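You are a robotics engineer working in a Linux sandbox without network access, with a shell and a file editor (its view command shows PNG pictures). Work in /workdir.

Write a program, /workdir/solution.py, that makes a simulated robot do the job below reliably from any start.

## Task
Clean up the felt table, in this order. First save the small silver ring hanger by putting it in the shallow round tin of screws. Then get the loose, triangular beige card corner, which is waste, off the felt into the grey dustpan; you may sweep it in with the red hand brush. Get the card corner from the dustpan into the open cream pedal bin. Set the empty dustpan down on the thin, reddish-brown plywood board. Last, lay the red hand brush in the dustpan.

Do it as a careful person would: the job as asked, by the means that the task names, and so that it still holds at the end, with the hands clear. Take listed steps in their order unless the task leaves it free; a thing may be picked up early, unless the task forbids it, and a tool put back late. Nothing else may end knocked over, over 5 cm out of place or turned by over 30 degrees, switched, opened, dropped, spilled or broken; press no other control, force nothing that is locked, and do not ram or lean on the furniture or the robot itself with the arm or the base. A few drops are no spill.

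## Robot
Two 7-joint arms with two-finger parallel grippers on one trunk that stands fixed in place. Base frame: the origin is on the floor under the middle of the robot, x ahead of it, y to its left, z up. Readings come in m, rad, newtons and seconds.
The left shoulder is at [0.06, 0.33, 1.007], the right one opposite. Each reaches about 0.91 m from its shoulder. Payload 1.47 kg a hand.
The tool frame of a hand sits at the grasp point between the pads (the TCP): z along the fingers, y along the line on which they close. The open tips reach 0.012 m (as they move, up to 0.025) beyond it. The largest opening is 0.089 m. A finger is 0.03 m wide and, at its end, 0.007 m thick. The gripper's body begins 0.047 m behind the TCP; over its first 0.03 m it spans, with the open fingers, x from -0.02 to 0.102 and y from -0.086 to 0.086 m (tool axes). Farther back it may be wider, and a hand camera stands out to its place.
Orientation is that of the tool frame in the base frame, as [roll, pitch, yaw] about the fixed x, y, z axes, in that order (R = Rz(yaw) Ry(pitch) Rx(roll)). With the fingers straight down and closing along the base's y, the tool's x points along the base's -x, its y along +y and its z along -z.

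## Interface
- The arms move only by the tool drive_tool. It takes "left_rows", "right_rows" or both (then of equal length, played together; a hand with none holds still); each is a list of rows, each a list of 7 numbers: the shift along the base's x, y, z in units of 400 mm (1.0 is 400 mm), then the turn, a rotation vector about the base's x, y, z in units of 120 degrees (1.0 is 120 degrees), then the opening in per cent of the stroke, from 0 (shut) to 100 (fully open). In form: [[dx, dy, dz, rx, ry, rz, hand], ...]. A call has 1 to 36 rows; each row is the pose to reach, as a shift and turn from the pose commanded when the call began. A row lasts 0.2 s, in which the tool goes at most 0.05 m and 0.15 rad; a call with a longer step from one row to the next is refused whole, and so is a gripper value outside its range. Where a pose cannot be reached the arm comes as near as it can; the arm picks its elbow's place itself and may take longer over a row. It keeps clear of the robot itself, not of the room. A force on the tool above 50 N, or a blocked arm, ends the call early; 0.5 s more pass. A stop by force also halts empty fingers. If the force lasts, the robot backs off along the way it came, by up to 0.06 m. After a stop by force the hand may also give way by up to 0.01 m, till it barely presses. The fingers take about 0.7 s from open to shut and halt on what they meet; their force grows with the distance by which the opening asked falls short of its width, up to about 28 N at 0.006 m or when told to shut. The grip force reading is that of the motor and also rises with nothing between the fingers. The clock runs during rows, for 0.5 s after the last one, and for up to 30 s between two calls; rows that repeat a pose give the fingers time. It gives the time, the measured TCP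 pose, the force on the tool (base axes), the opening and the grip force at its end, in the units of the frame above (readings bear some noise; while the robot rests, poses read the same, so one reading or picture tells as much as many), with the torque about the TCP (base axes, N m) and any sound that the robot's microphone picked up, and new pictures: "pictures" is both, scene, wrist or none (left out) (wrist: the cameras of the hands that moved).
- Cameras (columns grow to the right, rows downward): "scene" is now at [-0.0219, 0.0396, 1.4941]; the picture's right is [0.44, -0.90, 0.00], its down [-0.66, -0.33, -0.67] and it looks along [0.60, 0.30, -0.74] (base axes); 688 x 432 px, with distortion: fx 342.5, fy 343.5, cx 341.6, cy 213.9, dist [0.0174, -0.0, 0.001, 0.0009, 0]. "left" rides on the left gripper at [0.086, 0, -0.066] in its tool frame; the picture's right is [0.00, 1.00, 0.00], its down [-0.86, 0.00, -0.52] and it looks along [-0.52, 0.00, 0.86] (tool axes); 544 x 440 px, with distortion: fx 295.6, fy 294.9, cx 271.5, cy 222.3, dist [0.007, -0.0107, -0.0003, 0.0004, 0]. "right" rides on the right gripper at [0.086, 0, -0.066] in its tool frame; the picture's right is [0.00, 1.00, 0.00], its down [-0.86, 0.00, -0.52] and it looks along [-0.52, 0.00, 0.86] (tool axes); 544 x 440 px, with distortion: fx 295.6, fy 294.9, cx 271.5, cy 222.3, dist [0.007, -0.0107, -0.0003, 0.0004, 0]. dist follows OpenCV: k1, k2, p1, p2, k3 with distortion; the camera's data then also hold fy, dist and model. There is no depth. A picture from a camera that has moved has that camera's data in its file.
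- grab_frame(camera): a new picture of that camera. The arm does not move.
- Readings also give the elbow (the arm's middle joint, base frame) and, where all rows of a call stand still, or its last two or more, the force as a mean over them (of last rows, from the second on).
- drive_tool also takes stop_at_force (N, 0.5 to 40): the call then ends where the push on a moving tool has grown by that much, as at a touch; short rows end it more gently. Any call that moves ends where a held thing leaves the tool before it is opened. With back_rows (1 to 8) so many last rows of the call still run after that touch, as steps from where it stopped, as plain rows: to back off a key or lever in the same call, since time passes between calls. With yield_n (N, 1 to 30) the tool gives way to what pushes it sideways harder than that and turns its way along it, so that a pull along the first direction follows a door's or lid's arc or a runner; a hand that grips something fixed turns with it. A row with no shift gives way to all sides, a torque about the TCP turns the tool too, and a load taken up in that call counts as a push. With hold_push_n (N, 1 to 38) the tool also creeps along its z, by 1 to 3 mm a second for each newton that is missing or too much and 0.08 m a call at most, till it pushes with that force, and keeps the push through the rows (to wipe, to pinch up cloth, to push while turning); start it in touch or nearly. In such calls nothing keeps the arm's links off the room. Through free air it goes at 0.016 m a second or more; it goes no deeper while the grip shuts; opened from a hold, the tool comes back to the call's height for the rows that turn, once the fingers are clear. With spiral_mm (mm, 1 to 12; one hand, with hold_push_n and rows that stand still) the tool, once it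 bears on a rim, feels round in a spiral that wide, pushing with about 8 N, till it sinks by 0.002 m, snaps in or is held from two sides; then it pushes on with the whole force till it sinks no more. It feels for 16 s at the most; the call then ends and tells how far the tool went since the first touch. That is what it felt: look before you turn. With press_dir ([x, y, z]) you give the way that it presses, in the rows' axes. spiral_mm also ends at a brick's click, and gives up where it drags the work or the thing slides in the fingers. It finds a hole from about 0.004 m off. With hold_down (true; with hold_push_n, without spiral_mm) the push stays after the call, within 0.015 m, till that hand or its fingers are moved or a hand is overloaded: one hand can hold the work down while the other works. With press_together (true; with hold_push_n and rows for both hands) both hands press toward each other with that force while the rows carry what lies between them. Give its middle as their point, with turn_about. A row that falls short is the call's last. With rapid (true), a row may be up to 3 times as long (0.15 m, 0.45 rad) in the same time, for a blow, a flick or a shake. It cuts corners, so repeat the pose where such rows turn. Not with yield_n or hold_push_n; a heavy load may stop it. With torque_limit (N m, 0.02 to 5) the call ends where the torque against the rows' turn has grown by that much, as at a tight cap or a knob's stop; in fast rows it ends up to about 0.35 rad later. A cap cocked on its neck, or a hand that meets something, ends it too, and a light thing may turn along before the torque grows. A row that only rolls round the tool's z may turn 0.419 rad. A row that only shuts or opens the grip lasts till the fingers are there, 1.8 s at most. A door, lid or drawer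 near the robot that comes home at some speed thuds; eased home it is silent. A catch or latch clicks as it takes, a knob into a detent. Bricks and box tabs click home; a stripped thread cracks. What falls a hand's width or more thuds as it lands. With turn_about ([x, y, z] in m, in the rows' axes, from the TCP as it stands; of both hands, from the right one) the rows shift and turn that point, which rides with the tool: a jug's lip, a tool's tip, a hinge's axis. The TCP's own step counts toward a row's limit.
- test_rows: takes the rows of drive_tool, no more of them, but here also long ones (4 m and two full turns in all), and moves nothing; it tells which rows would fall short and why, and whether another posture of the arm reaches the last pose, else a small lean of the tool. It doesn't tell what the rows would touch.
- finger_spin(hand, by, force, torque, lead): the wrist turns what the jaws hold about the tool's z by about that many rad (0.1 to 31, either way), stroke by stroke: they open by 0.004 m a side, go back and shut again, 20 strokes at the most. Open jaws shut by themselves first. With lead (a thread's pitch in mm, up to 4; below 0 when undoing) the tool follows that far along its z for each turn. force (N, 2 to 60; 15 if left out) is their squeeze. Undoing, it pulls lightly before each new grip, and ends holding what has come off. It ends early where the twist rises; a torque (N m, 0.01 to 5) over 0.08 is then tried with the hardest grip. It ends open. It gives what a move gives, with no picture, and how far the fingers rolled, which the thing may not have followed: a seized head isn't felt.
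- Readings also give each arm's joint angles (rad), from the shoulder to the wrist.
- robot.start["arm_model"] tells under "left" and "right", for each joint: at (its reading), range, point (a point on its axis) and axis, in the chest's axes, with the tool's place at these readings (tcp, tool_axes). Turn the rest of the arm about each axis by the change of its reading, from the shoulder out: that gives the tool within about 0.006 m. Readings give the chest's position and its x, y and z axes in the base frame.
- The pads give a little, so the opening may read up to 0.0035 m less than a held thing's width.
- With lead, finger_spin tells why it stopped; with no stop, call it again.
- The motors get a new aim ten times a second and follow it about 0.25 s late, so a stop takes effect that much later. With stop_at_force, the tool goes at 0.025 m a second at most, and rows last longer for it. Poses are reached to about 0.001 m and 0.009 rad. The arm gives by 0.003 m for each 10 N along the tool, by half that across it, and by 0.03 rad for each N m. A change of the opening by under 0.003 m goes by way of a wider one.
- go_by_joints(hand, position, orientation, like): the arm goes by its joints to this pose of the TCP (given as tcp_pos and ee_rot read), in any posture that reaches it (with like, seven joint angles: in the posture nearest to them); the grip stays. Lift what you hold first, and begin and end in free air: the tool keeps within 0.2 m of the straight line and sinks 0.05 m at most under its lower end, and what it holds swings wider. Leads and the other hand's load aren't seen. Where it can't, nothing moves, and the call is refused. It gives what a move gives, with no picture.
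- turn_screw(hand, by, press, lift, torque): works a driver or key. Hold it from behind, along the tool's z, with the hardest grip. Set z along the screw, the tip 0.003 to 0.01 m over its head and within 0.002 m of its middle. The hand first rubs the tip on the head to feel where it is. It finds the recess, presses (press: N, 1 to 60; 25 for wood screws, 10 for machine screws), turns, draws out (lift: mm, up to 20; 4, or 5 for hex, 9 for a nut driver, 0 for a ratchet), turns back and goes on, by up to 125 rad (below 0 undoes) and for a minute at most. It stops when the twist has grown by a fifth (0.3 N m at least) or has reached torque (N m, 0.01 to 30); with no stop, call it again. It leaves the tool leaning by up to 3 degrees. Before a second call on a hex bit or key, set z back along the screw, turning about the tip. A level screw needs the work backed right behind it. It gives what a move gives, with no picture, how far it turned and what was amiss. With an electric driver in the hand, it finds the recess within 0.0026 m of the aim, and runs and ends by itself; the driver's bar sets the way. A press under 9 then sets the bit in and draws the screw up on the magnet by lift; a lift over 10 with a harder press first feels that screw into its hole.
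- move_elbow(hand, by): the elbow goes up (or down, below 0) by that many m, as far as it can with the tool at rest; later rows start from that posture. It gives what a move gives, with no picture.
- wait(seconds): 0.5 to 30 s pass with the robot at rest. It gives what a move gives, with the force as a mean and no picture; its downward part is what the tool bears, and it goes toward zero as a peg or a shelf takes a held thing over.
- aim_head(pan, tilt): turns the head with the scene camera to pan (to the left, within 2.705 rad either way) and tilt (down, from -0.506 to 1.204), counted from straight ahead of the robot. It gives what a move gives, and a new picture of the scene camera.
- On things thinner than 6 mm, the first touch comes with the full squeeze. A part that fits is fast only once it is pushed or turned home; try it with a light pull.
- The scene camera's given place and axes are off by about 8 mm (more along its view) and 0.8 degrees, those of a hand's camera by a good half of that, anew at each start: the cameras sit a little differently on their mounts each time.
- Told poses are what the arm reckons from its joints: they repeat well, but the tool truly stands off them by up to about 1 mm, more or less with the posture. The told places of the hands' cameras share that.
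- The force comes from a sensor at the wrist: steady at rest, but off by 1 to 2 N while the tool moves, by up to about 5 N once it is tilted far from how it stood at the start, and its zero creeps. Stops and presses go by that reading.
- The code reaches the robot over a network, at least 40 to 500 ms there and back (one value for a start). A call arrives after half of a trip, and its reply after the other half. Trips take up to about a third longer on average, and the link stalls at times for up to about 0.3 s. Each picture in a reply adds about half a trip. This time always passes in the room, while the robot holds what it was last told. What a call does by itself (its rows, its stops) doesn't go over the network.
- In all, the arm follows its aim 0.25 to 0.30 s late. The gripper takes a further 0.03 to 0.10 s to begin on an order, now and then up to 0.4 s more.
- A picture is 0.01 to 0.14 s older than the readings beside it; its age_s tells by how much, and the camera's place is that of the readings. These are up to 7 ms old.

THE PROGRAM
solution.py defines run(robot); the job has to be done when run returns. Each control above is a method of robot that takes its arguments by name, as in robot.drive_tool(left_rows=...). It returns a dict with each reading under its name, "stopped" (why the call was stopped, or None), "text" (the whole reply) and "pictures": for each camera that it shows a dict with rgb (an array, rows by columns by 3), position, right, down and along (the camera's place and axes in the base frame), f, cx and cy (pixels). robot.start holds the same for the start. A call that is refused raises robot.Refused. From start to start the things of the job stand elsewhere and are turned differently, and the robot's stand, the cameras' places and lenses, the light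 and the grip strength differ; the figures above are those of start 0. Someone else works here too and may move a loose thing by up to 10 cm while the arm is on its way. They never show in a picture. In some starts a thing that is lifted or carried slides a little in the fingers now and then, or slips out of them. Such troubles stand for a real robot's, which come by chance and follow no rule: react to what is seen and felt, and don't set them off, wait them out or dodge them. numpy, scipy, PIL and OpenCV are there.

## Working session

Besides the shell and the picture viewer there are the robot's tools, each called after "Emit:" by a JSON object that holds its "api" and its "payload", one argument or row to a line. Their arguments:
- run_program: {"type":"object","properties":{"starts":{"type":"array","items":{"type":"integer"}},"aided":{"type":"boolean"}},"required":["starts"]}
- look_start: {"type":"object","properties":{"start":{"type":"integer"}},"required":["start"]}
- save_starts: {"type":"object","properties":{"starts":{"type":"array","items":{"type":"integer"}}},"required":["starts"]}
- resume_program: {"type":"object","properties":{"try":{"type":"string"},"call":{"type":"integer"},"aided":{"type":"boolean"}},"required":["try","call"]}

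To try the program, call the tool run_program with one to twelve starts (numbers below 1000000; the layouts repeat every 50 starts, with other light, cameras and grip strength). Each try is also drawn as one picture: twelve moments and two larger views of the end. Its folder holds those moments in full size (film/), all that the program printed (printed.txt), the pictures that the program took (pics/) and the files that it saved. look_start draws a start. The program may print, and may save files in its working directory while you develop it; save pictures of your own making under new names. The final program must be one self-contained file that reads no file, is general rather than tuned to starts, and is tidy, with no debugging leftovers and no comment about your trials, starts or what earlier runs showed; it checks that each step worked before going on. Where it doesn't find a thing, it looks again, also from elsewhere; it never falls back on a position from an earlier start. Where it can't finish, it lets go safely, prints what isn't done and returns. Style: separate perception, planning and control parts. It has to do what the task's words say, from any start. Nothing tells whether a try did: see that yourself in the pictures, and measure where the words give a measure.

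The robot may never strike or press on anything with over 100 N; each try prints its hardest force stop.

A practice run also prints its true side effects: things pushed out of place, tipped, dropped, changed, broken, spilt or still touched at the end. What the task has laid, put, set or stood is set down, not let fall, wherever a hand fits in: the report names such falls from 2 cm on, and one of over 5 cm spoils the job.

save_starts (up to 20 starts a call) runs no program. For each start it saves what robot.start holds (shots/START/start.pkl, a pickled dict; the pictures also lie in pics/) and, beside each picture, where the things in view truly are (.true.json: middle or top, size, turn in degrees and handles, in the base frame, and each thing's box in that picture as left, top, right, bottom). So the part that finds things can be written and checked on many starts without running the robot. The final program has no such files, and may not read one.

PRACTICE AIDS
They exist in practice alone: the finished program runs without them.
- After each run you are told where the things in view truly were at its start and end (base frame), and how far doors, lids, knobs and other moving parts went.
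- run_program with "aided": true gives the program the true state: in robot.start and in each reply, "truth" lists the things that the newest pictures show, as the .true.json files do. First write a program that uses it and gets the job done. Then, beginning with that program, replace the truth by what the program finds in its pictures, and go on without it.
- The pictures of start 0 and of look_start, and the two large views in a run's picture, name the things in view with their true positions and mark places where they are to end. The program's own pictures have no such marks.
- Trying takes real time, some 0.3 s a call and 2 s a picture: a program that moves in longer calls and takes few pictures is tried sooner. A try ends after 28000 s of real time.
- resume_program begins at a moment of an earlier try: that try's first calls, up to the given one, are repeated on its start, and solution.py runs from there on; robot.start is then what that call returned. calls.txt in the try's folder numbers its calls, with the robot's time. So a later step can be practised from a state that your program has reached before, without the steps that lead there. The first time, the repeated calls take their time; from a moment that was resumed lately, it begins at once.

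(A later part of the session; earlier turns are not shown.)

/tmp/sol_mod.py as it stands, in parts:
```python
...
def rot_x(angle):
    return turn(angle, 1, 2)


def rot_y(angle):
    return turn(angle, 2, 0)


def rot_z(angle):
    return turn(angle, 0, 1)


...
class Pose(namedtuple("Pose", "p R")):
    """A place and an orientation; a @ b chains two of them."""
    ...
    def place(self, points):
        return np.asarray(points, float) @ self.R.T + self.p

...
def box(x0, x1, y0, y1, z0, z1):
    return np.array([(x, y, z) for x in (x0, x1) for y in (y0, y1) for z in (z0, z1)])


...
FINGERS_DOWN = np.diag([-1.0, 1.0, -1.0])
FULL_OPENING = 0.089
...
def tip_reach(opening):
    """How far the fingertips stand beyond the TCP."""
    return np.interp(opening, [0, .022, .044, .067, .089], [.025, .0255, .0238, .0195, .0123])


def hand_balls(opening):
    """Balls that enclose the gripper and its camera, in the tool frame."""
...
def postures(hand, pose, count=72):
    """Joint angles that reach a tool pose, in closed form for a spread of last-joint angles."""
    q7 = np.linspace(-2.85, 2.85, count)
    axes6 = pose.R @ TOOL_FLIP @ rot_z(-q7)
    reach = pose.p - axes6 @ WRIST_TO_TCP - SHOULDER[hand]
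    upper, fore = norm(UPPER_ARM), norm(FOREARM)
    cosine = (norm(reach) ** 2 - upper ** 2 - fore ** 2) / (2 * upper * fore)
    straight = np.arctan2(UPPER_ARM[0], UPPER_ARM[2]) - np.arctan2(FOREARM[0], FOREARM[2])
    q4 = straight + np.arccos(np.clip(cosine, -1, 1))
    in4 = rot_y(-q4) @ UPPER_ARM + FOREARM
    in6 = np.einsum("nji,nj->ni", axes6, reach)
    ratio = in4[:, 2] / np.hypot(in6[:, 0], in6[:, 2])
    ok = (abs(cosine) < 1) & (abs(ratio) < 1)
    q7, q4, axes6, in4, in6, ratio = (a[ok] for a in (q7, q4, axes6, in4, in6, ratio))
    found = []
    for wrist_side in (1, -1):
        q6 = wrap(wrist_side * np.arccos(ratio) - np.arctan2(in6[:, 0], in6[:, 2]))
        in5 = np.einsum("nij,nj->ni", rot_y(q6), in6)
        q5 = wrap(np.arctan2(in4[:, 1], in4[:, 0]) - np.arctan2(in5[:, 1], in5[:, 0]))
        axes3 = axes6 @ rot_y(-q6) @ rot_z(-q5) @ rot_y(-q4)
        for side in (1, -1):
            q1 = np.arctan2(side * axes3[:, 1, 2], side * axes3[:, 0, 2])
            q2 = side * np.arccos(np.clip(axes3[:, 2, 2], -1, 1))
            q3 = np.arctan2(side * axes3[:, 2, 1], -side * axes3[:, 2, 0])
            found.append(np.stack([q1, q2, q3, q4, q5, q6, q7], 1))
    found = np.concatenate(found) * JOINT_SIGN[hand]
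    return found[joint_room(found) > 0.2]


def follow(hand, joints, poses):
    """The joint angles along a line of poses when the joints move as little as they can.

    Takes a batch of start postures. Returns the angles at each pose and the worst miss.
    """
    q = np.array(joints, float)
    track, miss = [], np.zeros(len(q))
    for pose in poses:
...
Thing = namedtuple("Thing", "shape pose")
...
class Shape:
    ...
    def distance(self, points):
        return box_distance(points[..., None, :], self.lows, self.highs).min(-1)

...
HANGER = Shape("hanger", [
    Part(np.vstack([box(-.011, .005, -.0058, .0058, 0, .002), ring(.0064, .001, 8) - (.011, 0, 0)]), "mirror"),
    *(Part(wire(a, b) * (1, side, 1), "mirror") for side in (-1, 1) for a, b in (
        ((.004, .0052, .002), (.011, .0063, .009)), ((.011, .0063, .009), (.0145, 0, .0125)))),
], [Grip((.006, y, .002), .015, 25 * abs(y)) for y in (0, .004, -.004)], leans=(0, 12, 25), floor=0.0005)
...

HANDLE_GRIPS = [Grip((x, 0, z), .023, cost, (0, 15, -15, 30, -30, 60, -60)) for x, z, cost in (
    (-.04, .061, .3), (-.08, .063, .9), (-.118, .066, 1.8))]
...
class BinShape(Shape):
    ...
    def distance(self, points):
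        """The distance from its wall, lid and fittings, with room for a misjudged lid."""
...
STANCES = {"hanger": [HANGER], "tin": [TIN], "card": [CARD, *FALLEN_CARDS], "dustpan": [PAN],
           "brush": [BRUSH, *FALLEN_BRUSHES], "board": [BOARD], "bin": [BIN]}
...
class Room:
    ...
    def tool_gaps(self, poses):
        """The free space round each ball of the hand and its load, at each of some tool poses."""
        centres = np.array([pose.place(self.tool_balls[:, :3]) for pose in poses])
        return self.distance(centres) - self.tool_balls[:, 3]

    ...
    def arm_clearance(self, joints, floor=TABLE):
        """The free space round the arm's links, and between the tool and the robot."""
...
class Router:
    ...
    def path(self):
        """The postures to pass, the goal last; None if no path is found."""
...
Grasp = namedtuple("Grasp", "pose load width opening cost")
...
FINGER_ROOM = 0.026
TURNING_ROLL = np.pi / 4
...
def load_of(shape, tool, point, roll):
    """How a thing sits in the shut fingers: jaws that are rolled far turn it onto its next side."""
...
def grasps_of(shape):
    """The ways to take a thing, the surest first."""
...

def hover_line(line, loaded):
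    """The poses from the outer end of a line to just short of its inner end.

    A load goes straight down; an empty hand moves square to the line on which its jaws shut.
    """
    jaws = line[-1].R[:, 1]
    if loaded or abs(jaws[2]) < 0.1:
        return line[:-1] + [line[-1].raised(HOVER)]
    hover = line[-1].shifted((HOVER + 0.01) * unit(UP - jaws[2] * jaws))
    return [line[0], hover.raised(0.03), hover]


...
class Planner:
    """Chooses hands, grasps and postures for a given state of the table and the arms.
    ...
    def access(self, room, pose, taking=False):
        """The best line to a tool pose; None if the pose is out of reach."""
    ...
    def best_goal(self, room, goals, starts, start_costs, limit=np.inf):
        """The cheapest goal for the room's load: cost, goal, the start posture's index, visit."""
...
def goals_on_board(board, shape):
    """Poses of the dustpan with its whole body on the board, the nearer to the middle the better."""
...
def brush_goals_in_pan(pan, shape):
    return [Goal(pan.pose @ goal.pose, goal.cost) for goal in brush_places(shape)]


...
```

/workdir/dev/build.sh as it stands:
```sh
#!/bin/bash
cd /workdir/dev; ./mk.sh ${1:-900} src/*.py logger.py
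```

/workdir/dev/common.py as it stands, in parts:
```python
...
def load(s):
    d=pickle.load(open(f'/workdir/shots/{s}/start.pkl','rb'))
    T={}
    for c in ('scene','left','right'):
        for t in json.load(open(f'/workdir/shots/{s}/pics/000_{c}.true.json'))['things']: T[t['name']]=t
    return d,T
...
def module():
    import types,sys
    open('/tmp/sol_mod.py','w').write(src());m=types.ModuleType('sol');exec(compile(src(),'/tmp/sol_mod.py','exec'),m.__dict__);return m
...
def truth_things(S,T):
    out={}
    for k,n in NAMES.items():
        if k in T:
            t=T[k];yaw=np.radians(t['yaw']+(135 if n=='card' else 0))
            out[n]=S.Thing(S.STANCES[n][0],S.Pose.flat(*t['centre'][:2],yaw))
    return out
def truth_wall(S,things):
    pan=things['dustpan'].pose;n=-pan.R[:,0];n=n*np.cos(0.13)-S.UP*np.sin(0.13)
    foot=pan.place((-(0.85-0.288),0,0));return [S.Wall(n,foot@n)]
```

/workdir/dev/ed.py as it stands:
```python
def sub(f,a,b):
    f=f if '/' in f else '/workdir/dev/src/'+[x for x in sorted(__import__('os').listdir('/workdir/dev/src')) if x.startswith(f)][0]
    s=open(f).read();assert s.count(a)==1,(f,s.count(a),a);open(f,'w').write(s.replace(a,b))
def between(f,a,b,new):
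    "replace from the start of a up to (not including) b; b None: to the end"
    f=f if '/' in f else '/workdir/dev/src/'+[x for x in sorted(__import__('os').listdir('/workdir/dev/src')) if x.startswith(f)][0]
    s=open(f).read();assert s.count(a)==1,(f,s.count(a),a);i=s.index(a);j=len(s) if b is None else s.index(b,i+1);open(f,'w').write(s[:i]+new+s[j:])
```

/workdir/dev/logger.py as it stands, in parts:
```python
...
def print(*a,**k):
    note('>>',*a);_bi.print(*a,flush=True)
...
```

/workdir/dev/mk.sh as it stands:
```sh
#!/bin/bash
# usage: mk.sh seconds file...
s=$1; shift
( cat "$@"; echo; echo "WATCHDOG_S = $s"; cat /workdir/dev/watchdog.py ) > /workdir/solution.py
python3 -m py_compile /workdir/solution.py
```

View /workdir/runs/024_start35/film.png

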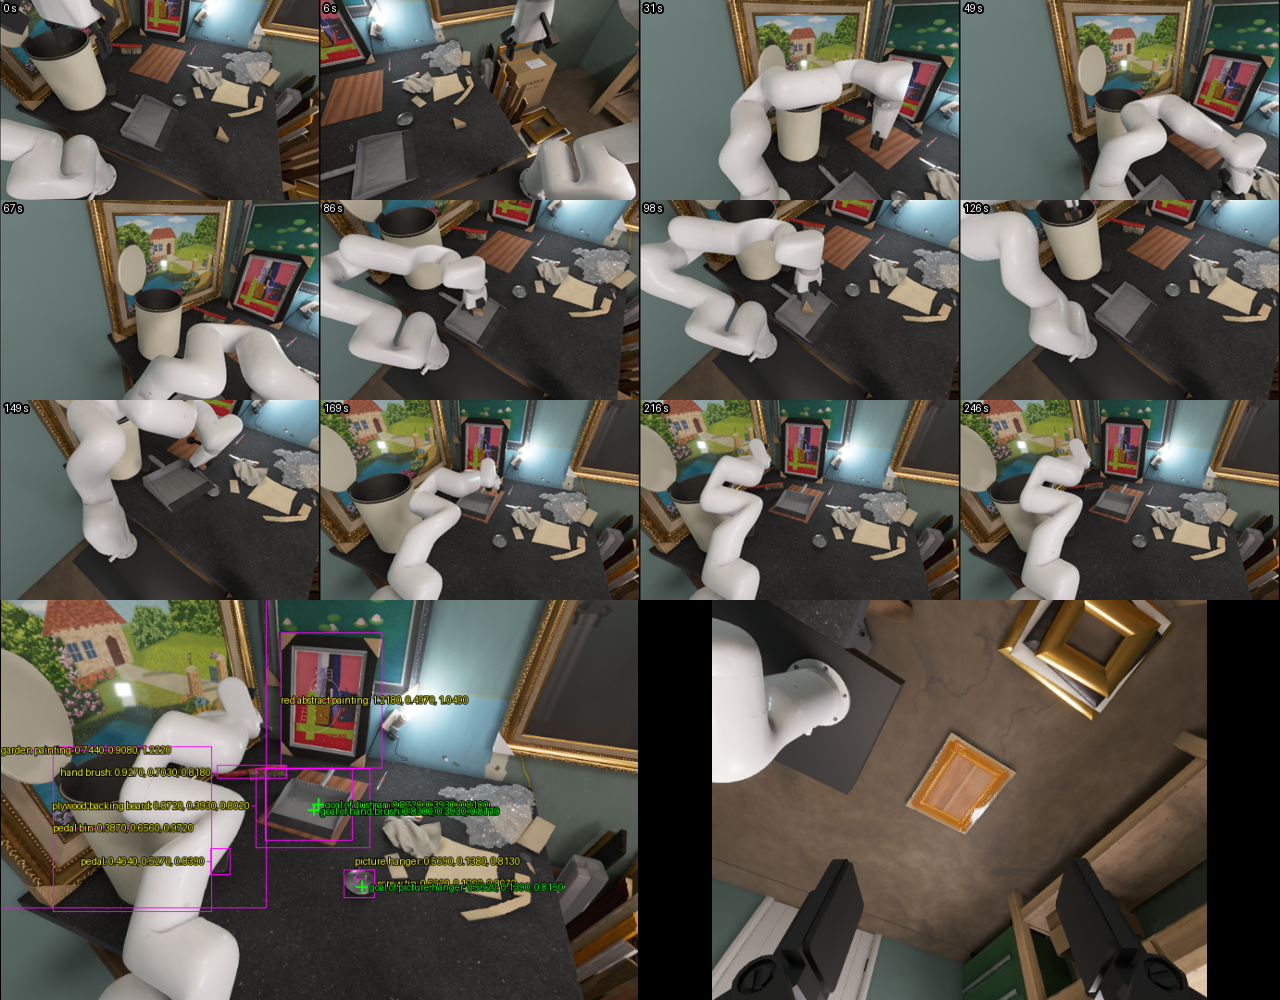

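```bash
cd /workdir/runs; for f in */log.txt; do awk -v f=$f '/transfer/{last=$0} /relay/{last=$0} /===== take brush/{print f, last; want=1} want&&/g[12][0-9] /{print "      ", substr($0,1,170); want=0}' $f; done | grep -A1 "roll -\?[3-9][0-9]" | cut -c1-200; cd ../dev; cat pv.py
```

```text
020_start8/log.txt   transfer left c3.7 g0.7 x-0.04 lean 61 roll -60 1.4s
       139  187.3 drive l p[0.652 0.64  0.864] w0.0221 g28 F[ 0.2 -0.3 -0.2]  [brush (0.688, 0.651, 0.838, 12.0, 31) rel[0.041 0.018 0.011]]
020_start9/log.txt   transfer right c3.2 g0.6 x-0.04 lean 33 roll -30 0.9s
       130  190.2 drive r p[ 0.845 -0.376  0.866] w0.0312 g27 F[ 0.3 -1.   0.8]  [brush (0.885, -0.386, 0.839, -18.0, 2) rel[0.034 0.011 0.034]]
--
021_start10/log.txt   transfer left c2.4 g0.3 x0.04 lean 41 roll 30 1.7s
       125  205.6 drive l p[0.867 0.557 0.862] w0.0392 g27 F[-0.3  1.9  0.9] 
--
022_start15/log.txt   transfer left c3.0 g0.6 x0.08 lean 41 roll -30 2.0s
       134  222.0 drive l p[0.753 0.431 0.862] w0.0392 g27 F[-0.2  0.3  2. ] 
022_start16/log.txt   transfer left c2.7 g0.5 x0.04 lean 30 roll 30 1.6s
       131  234.4 drive l p[0.834 0.554 0.861] w0.0388 g27 F[-1.   0.  -0.1] 
--
023_start23/log.txt   transfer left c2.2 g0.4 x0.04 lean 33 roll -30 0.8s
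       113  195.5 drive l p[0.81  0.656 0.862] w0.0388 g27 F[-0.5  0.9 -1. ]  [brush (0.802, 0.689, 0.839, -69.0, 2) rel[-0.027  0.008  0.03 ]]
--
023_start26/log.txt   transfer left c3.5 g0.6 x0.07 lean 41 roll -30 2.1s
       106  167.2 drive l p[0.832 0.701 0.861] w0.0389 g27 F[ 0.1 -0.5  0.5]  [brush (0.766, 0.731, 0.839, -22.0, 3) rel[-0.073  0.007 -0.019]]
023_start26/log.txt   transfer left c3.7 g0.8 x-0.04 lean 61 roll -60 0.7s
023_start26/log.txt   transfer left c3.6 g0.8 x-0.03 lean 61 roll -60 0.4s
023_start26/log.txt >> relay brush direct 4.2 None 0s
--
023_start27/log.txt   transfer left c2.8 g0.6 x0.04 lean 30 roll -30 1.1s
023_start27/log.txt   transfer left c3.1 g0.4 x0.07 lean 33 roll -30 0.6s
       133  196.5 drive l p[0.757 0.801 0.861] w0.0396 g27 F[ 0.9  0.8 -0.1] 
--
023_start31/log.txt   transfer left c3.0 g0.5 x0.03 lean 41 roll 30 1.1s
023_start31/log.txt   transfer left c3.1 g0.3 x0.08 lean 33 roll 30 0.6s
       169  283.0 drive l p[0.594 0.782 0.861] w0.0391 g26 F[-0.2 -0.3  0.3] 
024_start26/log.txt   transfer left c3.4 g0.6 x0.07 lean 41 roll -30 2.4s
       110  176.8 drive l p[0.83  0.698 0.862] w0.0389 g27 F[ 0.4 -1.6  2.6]  [brush (0.766, 0.731, 0.839, -23.0, 2) rel[-0.073  0.007 -0.017]]
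024_start32/log.txt   transfer left c2.9 g0.3 x0.08 lean 41 roll -30 1.2s
       107  177.8 drive l p[0.835 0.621 0.862] w0.0392 g28 F[-0.4 -0.6  2.4]  [brush (0.908, 0.598, 0.839, 158.0, 0) rel[0.055 0.007 0.057]]
--
024_start35/log.txt   transfer left c3.9 g0.8 x-0.04 lean 61 roll -60 1.0s
       112  188.3 drive l p[0.846 0.715 0.869] w0.0000 g22 F[0.  0.3 0. ]  [brush (0.927, 0.703, 0.818, -51.0, 90) rel[0.062 0.008 0.074]]
024_start35/log.txt   transfer left c3.8 g0.8 x-0.04 lean 60 roll -60 1.2s
024_start36/log.txt   transfer left c1.1 g0.3 x0.03 lean 15 roll 0 0.3s
--
024_start38/log.txt   transfer left c3.4 g0.5 x0.11 lean 41 roll 30 2.6s
       126  202.4 drive l p[0.86  0.614 0.861] w0.0392 g25 F[-1.8  1.7  2.5] 
"pv.py RUN NAME cols scale n1 n2 ...: pictures by log number, with the true place of NAME ringed (last known truth at or after it)"
from logs import *
run,name,cols,scale,*ns=sys.argv[1:];es=entries(run);ims=[];L=[]
for n in ns:
    k=[i for i,e in enumerate(es) if e["n"]>=int(n)][0];e=es[k];p=loadpic(e['file']);im=np.clip(255*(p['rgb']/255.)**.8,0,255).astype(np.uint8)
    t=[x['T'][name] for x in es[k:]+es[k::-1] if name in x['T']]
    if t: u=proj(p,t[0]['centre']);cv2.circle(im,tuple(int(a) for a in u),int(.03*p['f']/np.linalg.norm(p['position']-t[0]['centre']))+5,(0,255,0),1)
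    ims.append(im);L.append(n+' '+os.path.basename(e['file'])[:-4])
mont(ims,'/workdir/view/a.png',int(cols),float(scale),L)
```

```bash
cd /workdir/dev; python3 pv.py 024_start35 brush 2 1.1 108 110 118 126
```

```text
(no output)
```

View /workdir/view/a.png

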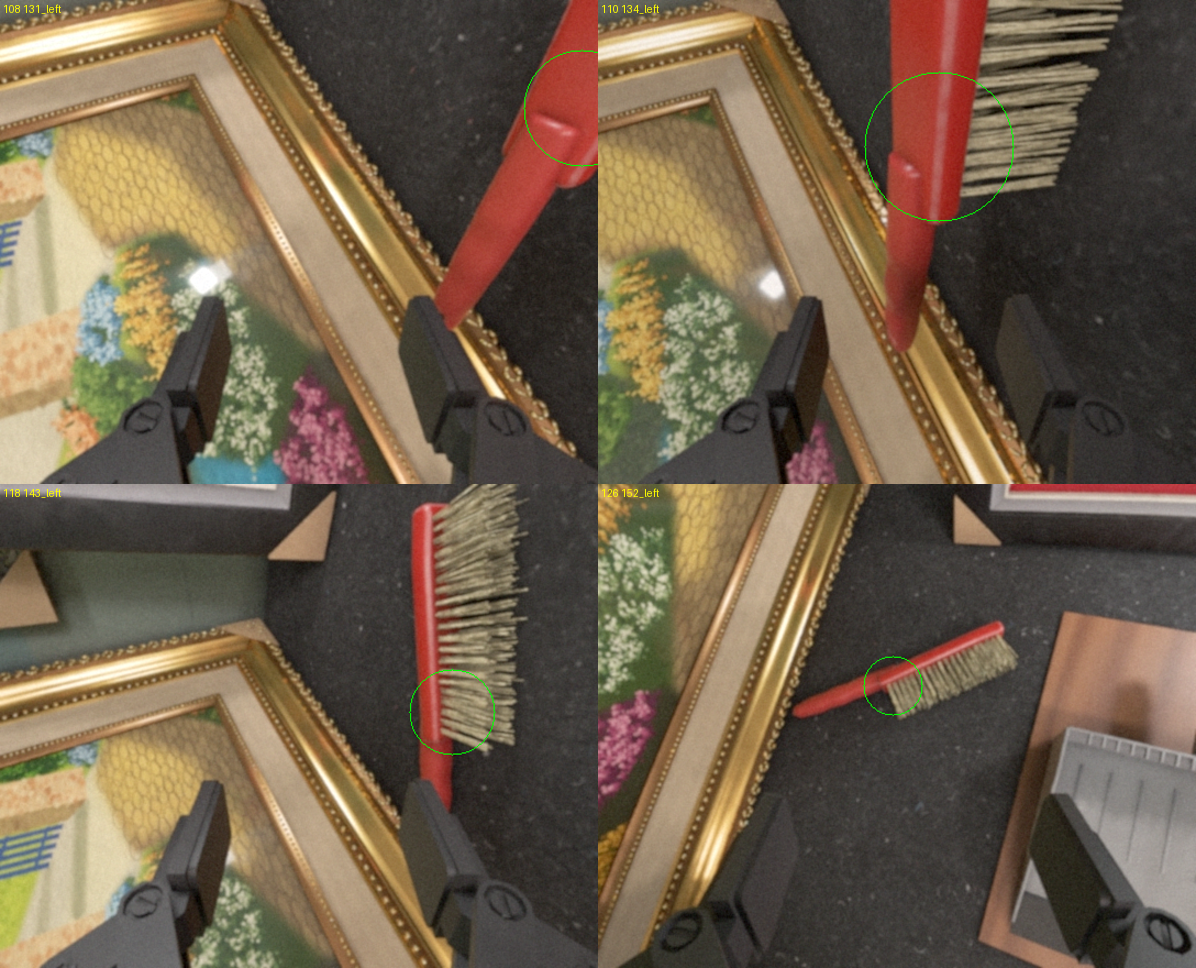

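```bash
cd /workdir/dev; cat tplan.py; python3 - <<'E'
from ed import *
between('50','''    found = []
    lean_cost''','''def hover_line''','''    found = []
    lean_cost = 0.6 if shape.radius > 0.06 else 4 if shape.radius > 0.03 else 30
    for point, width, cost, rolls in shape.grips:
        for lean, roll, flip in product(np.radians(shape.leans), np.radians(rolls), (0, np.pi)):
            turning = abs(roll) > TURNING_ROLL
            opening = np.clip(width + min(width, FINGER_ROOM) + 0.02 * abs(roll) * (not turning), 0.03, FULL_OPENING)
            balls, tips = hand_balls(opening), box(-.015, .015, -opening / 2, opening / 2, 0, tip_reach(width))
            axes = rot_x(roll) @ rot_z(flip) @ FINGERS_DOWN @ rot_y(lean)
            lowest = shape.floor - (tips @ axes[2]).min()
            for short in (0.0, 0.007, 0.014) if turning else (0.006,):
                tcp = point - np.clip((point[2] - lowest) / axes[2, 2], short, 0.02) * axes[:, 2]
                if shape is HANGER:
                    tcp = tcp + 0.008 * np.sign(np.round(axes[2, 0], 3)) * axes[:, 0]
                pose = Pose(np.append(tcp[:2], max(tcp[2], lowest)), axes)
                if (shape.distance(pose.place(balls[:, :3])) - balls[:, 3]).min() > -0.002:
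                    risk = 1.9 + 6000 * short ** 2 if turning else 0.4 + 1.5 * abs(roll) if roll else 0
                    found.append(Grasp(pose, load_of(shape, pose, point, roll), width, opening,
                                       cost + lean_cost * lean ** 2 + risk))
    return sorted(found, key=lambda grasp: grasp.cost)


''')
sub('20','(0, 15, -15, 30, -30, 60, -60)) for','(0, 15, -15, 30, -30, 62, -62, 72, -72)) for')
E
cat > /tmp/g.py <<'E'
import sys;sys.path.insert(0,'/workdir/dev')
from common import *
S=module()
for sh in S.STANCES['brush']:
    g=S.grasps_of(sh);print(len(g),sum(x.load.shape is not sh for x in g))
E
python3 /tmp/g.py
```

```text
import sys,time; sys.path.insert(0,'/workdir/dev')
from common import *
S=module();np.set_printoptions(precision=2,suppress=True,linewidth=200)
for s in map(int,sys.argv[1:]):
    d,T=load(s);th=truth_things(S,T);W=truth_wall(S,th);J={h:np.array(d[h+'_joint angles']) for h in S.HANDS}
    out="%2d "%s;pan=th["dustpan"].pose;front=(pan.R[:,1],pan.p@pan.R[:,1]-.205)
    for name,target,gf in (('hanger','tin',S.goals_in_tin),('card','dustpan',S.card_goals_in_pan),('card','bin',S.goals_in_bin),('dustpan','board',S.goals_on_board),('brush','dustpan',S.brush_goals_in_pan)):
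        if name not in th: continue
        t=time.time();P=S.Planner(th,W,front,J);gg=S.partial(gf,th[target]);G=gg(th[name].shape);x=P.transfer(th[name],gg)
        if x is None: out+='| %s NONE %.1fs'%(name[:4],time.time()-t);pose=G[0].pose
        else:
            pose=x.goal.pose;out+='| %s %s c%.1f g%.1f l%2d'%(name[:4],x.hand[0],x.cost,x.goal.cost,round(np.degrees(np.arccos(-x.grasp.pose.R[2,2]))))
            if name=='brush': out+=' x%.2f s%d'%(x.grasp.pose.p[0],round(np.degrees(np.arcsin(x.grasp.pose.R[2,1]))))
            out+=' %.0fs'%(time.time()-t)
        if target in('tin','bin'): del th[name]
        else: th[name]=S.Thing(th[name].shape,pose)
    print(out,flush=True)
934 428
399 162
399 162
185 0
```

```bash
cd /workdir/dev; sed -i "s/ s%d'%(x.grasp.pose.p\[0\],round(np.degrees(np.arcsin(x.grasp.pose.R\[2,1\]))))/ s%d gc%.1f'%(x.grasp.pose.p[0],round(np.degrees(np.arcsin(x.grasp.pose.R[2,1]))),x.grasp.cost)/" tplan.py; (OMP_NUM_THREADS=1 timeout 500 python3 tplan.py $(seq 0 19) > /tmp/a.txt & OMP_NUM_THREADS=1 timeout 500 python3 tplan.py $(seq 20 39) > /tmp/b.txt; wait); cat /tmp/a.txt /tmp/b.txt | sed 's/|.*| brus/| brus/'
```

```text
 0 | brus NONE 0.7s
 1 | brus l c1.8 g0.3 l45 x0.03 s0 gc0.4 0s
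 2 | brus l c2.5 g0.4 l37 x0.04 s22 gc1.1 1s
 3 | brus l c1.4 g0.3 l45 x0.04 s0 gc0.4 0s
 4 | brus l c1.8 g0.3 l12 x0.04 s12 gc0.7 1s
 5 | brus l c1.3 g0.3 l45 x0.03 s0 gc0.4 0s
 6 | brus l c1.2 g0.3 l15 x0.04 s0 gc0.0 0s
 7 | brus l c1.8 g0.3 l12 x0.04 s-12 gc0.7 1s
 8 | brus l c5.5 g0.7 l52 x0.12 s-30 gc2.6 3s
 9 | hang r c1.2 g0.0 l 0 0s| card r c0.4 g0.0 l 0 0s| card r c0.7 g0.1 l 0 1s| dust r c0.6 g0.0 l15 0s
10 | brus l c2.5 g0.3 l37 x0.08 s-22 gc1.3 1s
11 | brus l c1.9 g0.3 l26 x0.03 s-22 gc1.0 0s
12 | brus l c1.6 g0.3 l30 x0.07 s0 gc0.4 0s
13 | brus l c1.9 g0.4 l12 x0.04 s12 gc0.7 2s
14 | brus l c2.2 g0.5 l58 x0.08 s0 gc0.8 1s
15 | brus l c3.2 g0.6 l41 x0.08 s-30 gc1.5 2s
16 | brus l c2.7 g0.4 l30 x0.07 s-30 gc1.4 1s
17 | brus l c4.7 g0.3 l41 x0.11 s30 gc1.9 1s
18 | hang l c1.2 g0.0 l 0 0s| card l c0.7 g0.0 l15 1s| card l c0.9 g0.1 l 0 2s| dust l c0.4 g0.0 l 0 0s
19 | brus l c0.7 g0.3 l 0 x0.04 s0 gc0.0 0s
20 | brus l c0.7 g0.3 l 0 x0.04 s0 gc0.0 0s
21 | brus l c1.7 g0.3 l30 x0.07 s0 gc0.4 1s
22 | brus l c1.3 g0.5 l15 x-0.04 s0 gc0.3 0s
23 | brus l c2.5 g0.4 l33 x0.08 s30 gc1.4 1s
24 | brus l c0.8 g0.3 l 0 x0.04 s0 gc0.0 0s
25 | brus l c1.4 g0.3 l15 x0.04 s0 gc0.0 1s
26 | brus l c3.7 g0.6 l33 x0.03 s-30 gc1.2 2s
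27 | brus l c3.6 g0.4 l33 x0.07 s-30 gc1.4 1s
28 | brus l c0.8 g0.3 l 0 x0.04 s0 gc0.0 0s
29 | brus l c1.9 g0.3 l 0 x0.07 s0 gc0.2 2s
30 | brus l c0.8 g0.3 l 0 x0.04 s0 gc0.0 0s
31 | hang l c1.3 g0.0 l 0 0s| card l c0.6 g0.0 l 0 0s| card l c0.6 g0.0 l 0 1s| dust l c0.9 g0.0 l30 1s
32 | brus l c3.6 g0.3 l41 x0.08 s-30 gc1.5 1s
33 | brus l c2.2 g0.4 l21 x-0.04 s-15 gc1.1 1s
34 | brus l c1.7 g0.6 l30 x0.07 s0 gc0.4 1s
35 | brus l c4.7 g0.8 l62 x-0.04 s-62 gc2.5 1s
36 | brus l c1.1 g0.3 l15 x0.03 s0 gc0.0 0s
37 | brus l c1.9 g0.6 l30 x0.03 s0 gc0.2 0s
38 | brus l c3.9 g0.5 l59 x0.08 s-12 gc1.5 2s
39 | brus l c1.5 g0.5 l30 x0.03 s0 gc0.2 1s
```

```bash
cd /workdir/dev; cat > tgrasp.py <<'E'
import sys,time; sys.path.insert(0,'/workdir/dev')
from common import *
S=module();np.set_printoptions(precision=2,suppress=True,linewidth=200)
for s in map(int,sys.argv[1:]):
    d,T=load(s);th=truth_things(S,T);W=truth_wall(S,th);J={h:np.array(d[h+'_joint angles']) for h in S.HANDS}
    pan=th["dustpan"].pose;front=(pan.R[:,1],pan.p@pan.R[:,1]-.205)
    print(s,{n:(t.pose.p[:2].round(2).tolist(),round(np.degrees(t.pose.yaw))) for n,t in th.items() if n in('brush','bin','board')},'wall y',W[0].offset.round(2))
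    th['dustpan']=S.Thing(S.PAN,S.goals_on_board(th['board'],S.PAN)[0].pose);del th['card'],th['hanger']
    P=S.Planner(th,W,front,J);b=th['brush'];out=[]
    for g in S.grasps_of(b.shape):
        for h in S.HANDS:
            room=P.room(h,g.opening,g.load,True);w=P.access(room,b.pose@g.pose,True)
            if w:
                f=P.best_goal(room,S.brush_goals_in_pan(th['dustpan'],g.load.shape),w.entries,w.costs+g.cost)
                out.append((f[0] if f else 9+g.cost+w.costs.min(),'%s x%.2f tilt %.0f roll %.0f gc%.1f acc%.1f total %s'%(h[0],g.pose.p[0],np.degrees(np.arccos(-g.pose.R[2,2])),np.degrees(np.arcsin(g.pose.R[2,1])),g.cost,w.costs.min(),f and round(f[0],1))))
    print('  ',len(out));[print('    ',o[1]) for o in sorted(out)[:7]]
E
OMP_NUM_THREADS=1 timeout 500 python3 tgrasp.py 0 8 17 35
```

```text
0 {'bin': ([0.53, 0.45], 156), 'board': ([0.9, 0.15], -90), 'brush': ([0.96, 0.55], 154)} wall y 0.54
   0
8 {'bin': ([0.36, 0.49], -97), 'board': ([0.82, 0.29], 112), 'brush': ([0.69, 0.65], 3)} wall y 0.59
   54
     l x0.12 tilt 52 roll -30 gc2.6 acc1.5 total 5.2
     l x-0.04 tilt 72 roll -72 gc3.4 acc0.3 total 5.3
     l x0.12 tilt 49 roll -22 gc2.3 acc2.4 total 5.6
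     l x-0.04 tilt 62 roll -62 gc3.4 acc0.8 total 5.8
     l x-0.04 tilt 62 roll 62 gc3.4 acc1.1 total 6.1
     l x-0.08 tilt 73 roll -72 gc3.1 acc0.3 total 6.3
     l x-0.04 tilt 72 roll -72 gc2.5 acc2.2 total 6.5
17 {'bin': ([0.37, 0.6], 165), 'board': ([0.74, 0.34], 7), 'brush': ([0.93, 0.65], 157)} wall y 0.69
   4
     l x0.11 tilt 41 roll 30 gc1.9 acc1.5 total 4.2
     l x0.11 tilt 41 roll -30 gc1.9 acc1.7 total 4.4
     l x0.13 tilt 41 roll -30 gc2.3 acc1.4 total 4.6
     l x0.13 tilt 41 roll 30 gc2.3 acc1.4 total 4.6
35 {'bin': ([0.39, 0.66], 31), 'board': ([0.87, 0.39], -2), 'brush': ([0.87, 0.69], -68)} wall y 0.74
   59
     l x-0.04 tilt 74 roll 72 gc2.4 acc0.3 total None
     l x-0.04 tilt 62 roll -62 gc2.2 acc0.5 total None
     l x-0.04 tilt 63 roll 62 gc2.5 acc0.2 total None
     l x-0.04 tilt 62 roll 62 gc2.2 acc0.6 total None
     l x-0.04 tilt 74 roll 72 gc2.7 acc0.2 total None
     l x-0.04 tilt 66 roll 62 gc2.7 acc0.2 total None
     l x-0.04 tilt 63 roll -62 gc2.5 acc0.3 total None
```

```bash
cd /workdir/dev; cat > /tmp/l0.py <<'E'
import sys,time; sys.path.insert(0,'/workdir/dev')
from common import *
from itertools import product
S=module();np.set_printoptions(precision=2,suppress=True,linewidth=200)
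s=int(sys.argv[1]);d,T=load(s);th=truth_things(S,T);W=truth_wall(S,th);J={h:np.array(d[h+'_joint angles']) for h in S.HANDS}
pan=th["dustpan"].pose;front=(pan.R[:,1],pan.p@pan.R[:,1]-.205)
print({n:(t.pose.p[:2].round(2).tolist(),round(np.degrees(t.pose.yaw))) for n,t in th.items()},W)
b=th.pop('brush');del th['card'],th['hanger'],th['dustpan'];P=S.Planner(th,W,front,J);room=P.room('left',0.06,None,True);out=[]
for x,lean,roll,yaw,flip in product((.135,.11),(15,30,45,60,75),(-45,-30,-15,0,15,30,45),(-60,-45,-30,-15,0,15,30,45,60),(0,180)):
    R=S.rot_z(np.radians(yaw))@S.rot_x(np.radians(roll))@S.rot_y(np.radians(lean))@S.rot_z(np.radians(flip))@S.FINGERS_DOWN
    pose=b.pose@S.Pose(np.array([x,0,.056])-.01*R[:,2],R);q=S.postures('left',pose)
    if len(q):
        c=room.arm_clearance(q);out.append((-c.max(),x,lean,roll,yaw,flip,round(room.tool_gaps([pose]).min(),3),q[c.argmax()].round(2).tolist()))
for o in sorted(out)[:25]: print('%.3f'%-o[0],o[1:])
E
OMP_NUM_THREADS=1 timeout 500 python3 /tmp/l0.py 0
```

```text
{'hanger': ([0.69, 0.18], 0), 'tin': ([0.67, -0.22], 58), 'card': ([0.41, -0.18], -2), 'dustpan': ([0.57, 0.09], -90), 'bin': ([0.53, 0.45], 156), 'board': ([0.9, 0.15], -90), 'brush': ([0.96, 0.55], 154)} [Wall(normal=array([-0.  ,  0.99, -0.13]), offset=np.float64(0.5408079168188564))]
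-0.023 (0.11, 45, 0, 30, 0, np.float64(-0.01), [-0.9, 1.77, 1.87, 0.97, -1.98, 0.92, 0.12])
-0.025 (0.11, 45, 15, 45, 0, np.float64(-0.006), [-0.93, 1.76, 1.82, 1.01, -1.98, 0.86, 0.52])
-0.025 (0.11, 60, 0, 15, 180, np.float64(-0.024), [-0.93, 1.39, 1.03, 1.11, -0.43, 0.2, 2.37])
-0.025 (0.11, 45, 15, 45, 180, np.float64(-0.006), [-0.93, 1.73, 1.76, 1.0, -1.93, 0.83, -2.61])
-0.026 (0.11, 60, 0, 15, 0, np.float64(-0.024), [-0.93, 1.39, 1.04, 1.1, -0.45, 0.2, -0.76])
-0.027 (0.11, 30, -45, -15, 0, np.float64(0.019), [-0.96, 1.5, 1.29, 1.06, -1.77, 0.5, -0.6])
-0.027 (0.11, 60, 15, 45, 0, np.float64(-0.001), [-1.01, 1.61, 1.39, 1.09, -2.13, 0.41, 1.0])
-0.027 (0.11, 60, 15, 45, 180, np.float64(-0.007), [2.14, -1.6, -1.77, 1.09, -2.12, 0.4, -2.13])
-0.027 (0.11, 45, 30, 60, 0, np.float64(-0.008), [2.27, -1.33, -2.19, 1.05, -1.36, 0.3, 1.08])
-0.027 (0.11, 30, -45, -15, 180, np.float64(-0.03), [-0.97, 1.53, 1.36, 1.06, -1.82, 0.54, 2.53])
-0.028 (0.11, 30, -45, -30, 180, np.float64(-0.055), [2.29, -1.3, -2.25, 1.07, -0.62, 0.26, 1.65])
-0.028 (0.11, 45, 30, 60, 180, np.float64(0.006), [2.18, -1.51, -1.83, 1.05, -1.72, 0.5, -2.05])
-0.029 (0.11, 30, -45, -30, 0, np.float64(-0.004), [-0.86, 1.3, 0.9, 1.07, -0.64, 0.27, -1.49])
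-0.029 (0.135, 45, 15, 30, 0, np.float64(-0.032), [-0.83, 1.17, 0.74, 1.1, -0.2, 0.38, -0.36])
-0.029 (0.11, 45, -45, 0, 180, np.float64(-0.026), [2.12, -1.66, -1.67, 1.1, -2.11, 0.46, 2.77])
-0.029 (0.11, 45, -15, 15, 0, np.float64(-0.005), [2.2, -1.65, -1.52, 0.99, -1.78, 0.75, -0.2])
-0.029 (0.11, 45, -45, 0, 0, np.float64(0.019), [-1.01, 1.65, 1.45, 1.09, -2.1, 0.45, -0.36])
-0.029 (0.135, 45, -30, 15, 0, np.float64(0.002), [2.15, -1.35, -2.03, 1.18, -1.81, 0.45, 0.12])
-0.029 (0.11, 60, -30, 0, 0, np.float64(-0.008), [2.17, -1.47, -2.02, 1.13, -0.57, 0.12, -1.32])
-0.030 (0.11, 45, 30, 45, 0, np.float64(-0.014), [-0.86, 1.32, 0.92, 1.05, -0.58, 0.3, 0.2])
-0.030 (0.11, 60, -30, 0, 180, np.float64(-0.041), [-0.97, 1.46, 1.11, 1.14, -0.55, 0.12, 1.81])
-0.030 (0.135, 45, 15, 30, 180, np.float64(-0.032), [-0.82, 1.16, 0.73, 1.11, -0.18, 0.38, 2.77])
-0.030 (0.135, 30, -30, -15, 0, np.float64(0.001), [-0.84, 1.2, 0.83, 1.07, -0.73, 0.46, -1.0])
-0.030 (0.11, 60, -15, 30, 0, np.float64(0.002), [-1.02, 1.65, 1.47, 1.11, -2.24, 0.48, 0.44])
-0.030 (0.11, 60, -15, 30, 180, np.float64(-0.007), [-1.02, 1.64, 1.45, 1.11, -2.23, 0.47, -2.69])
```

View /workdir/start0/pics/000_scene.png

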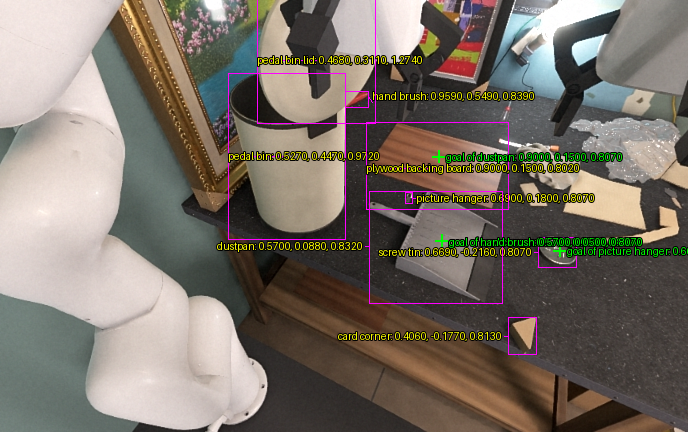

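```bash
cd /workdir/dev; ./build.sh 1200
```

```text
(no output)
```

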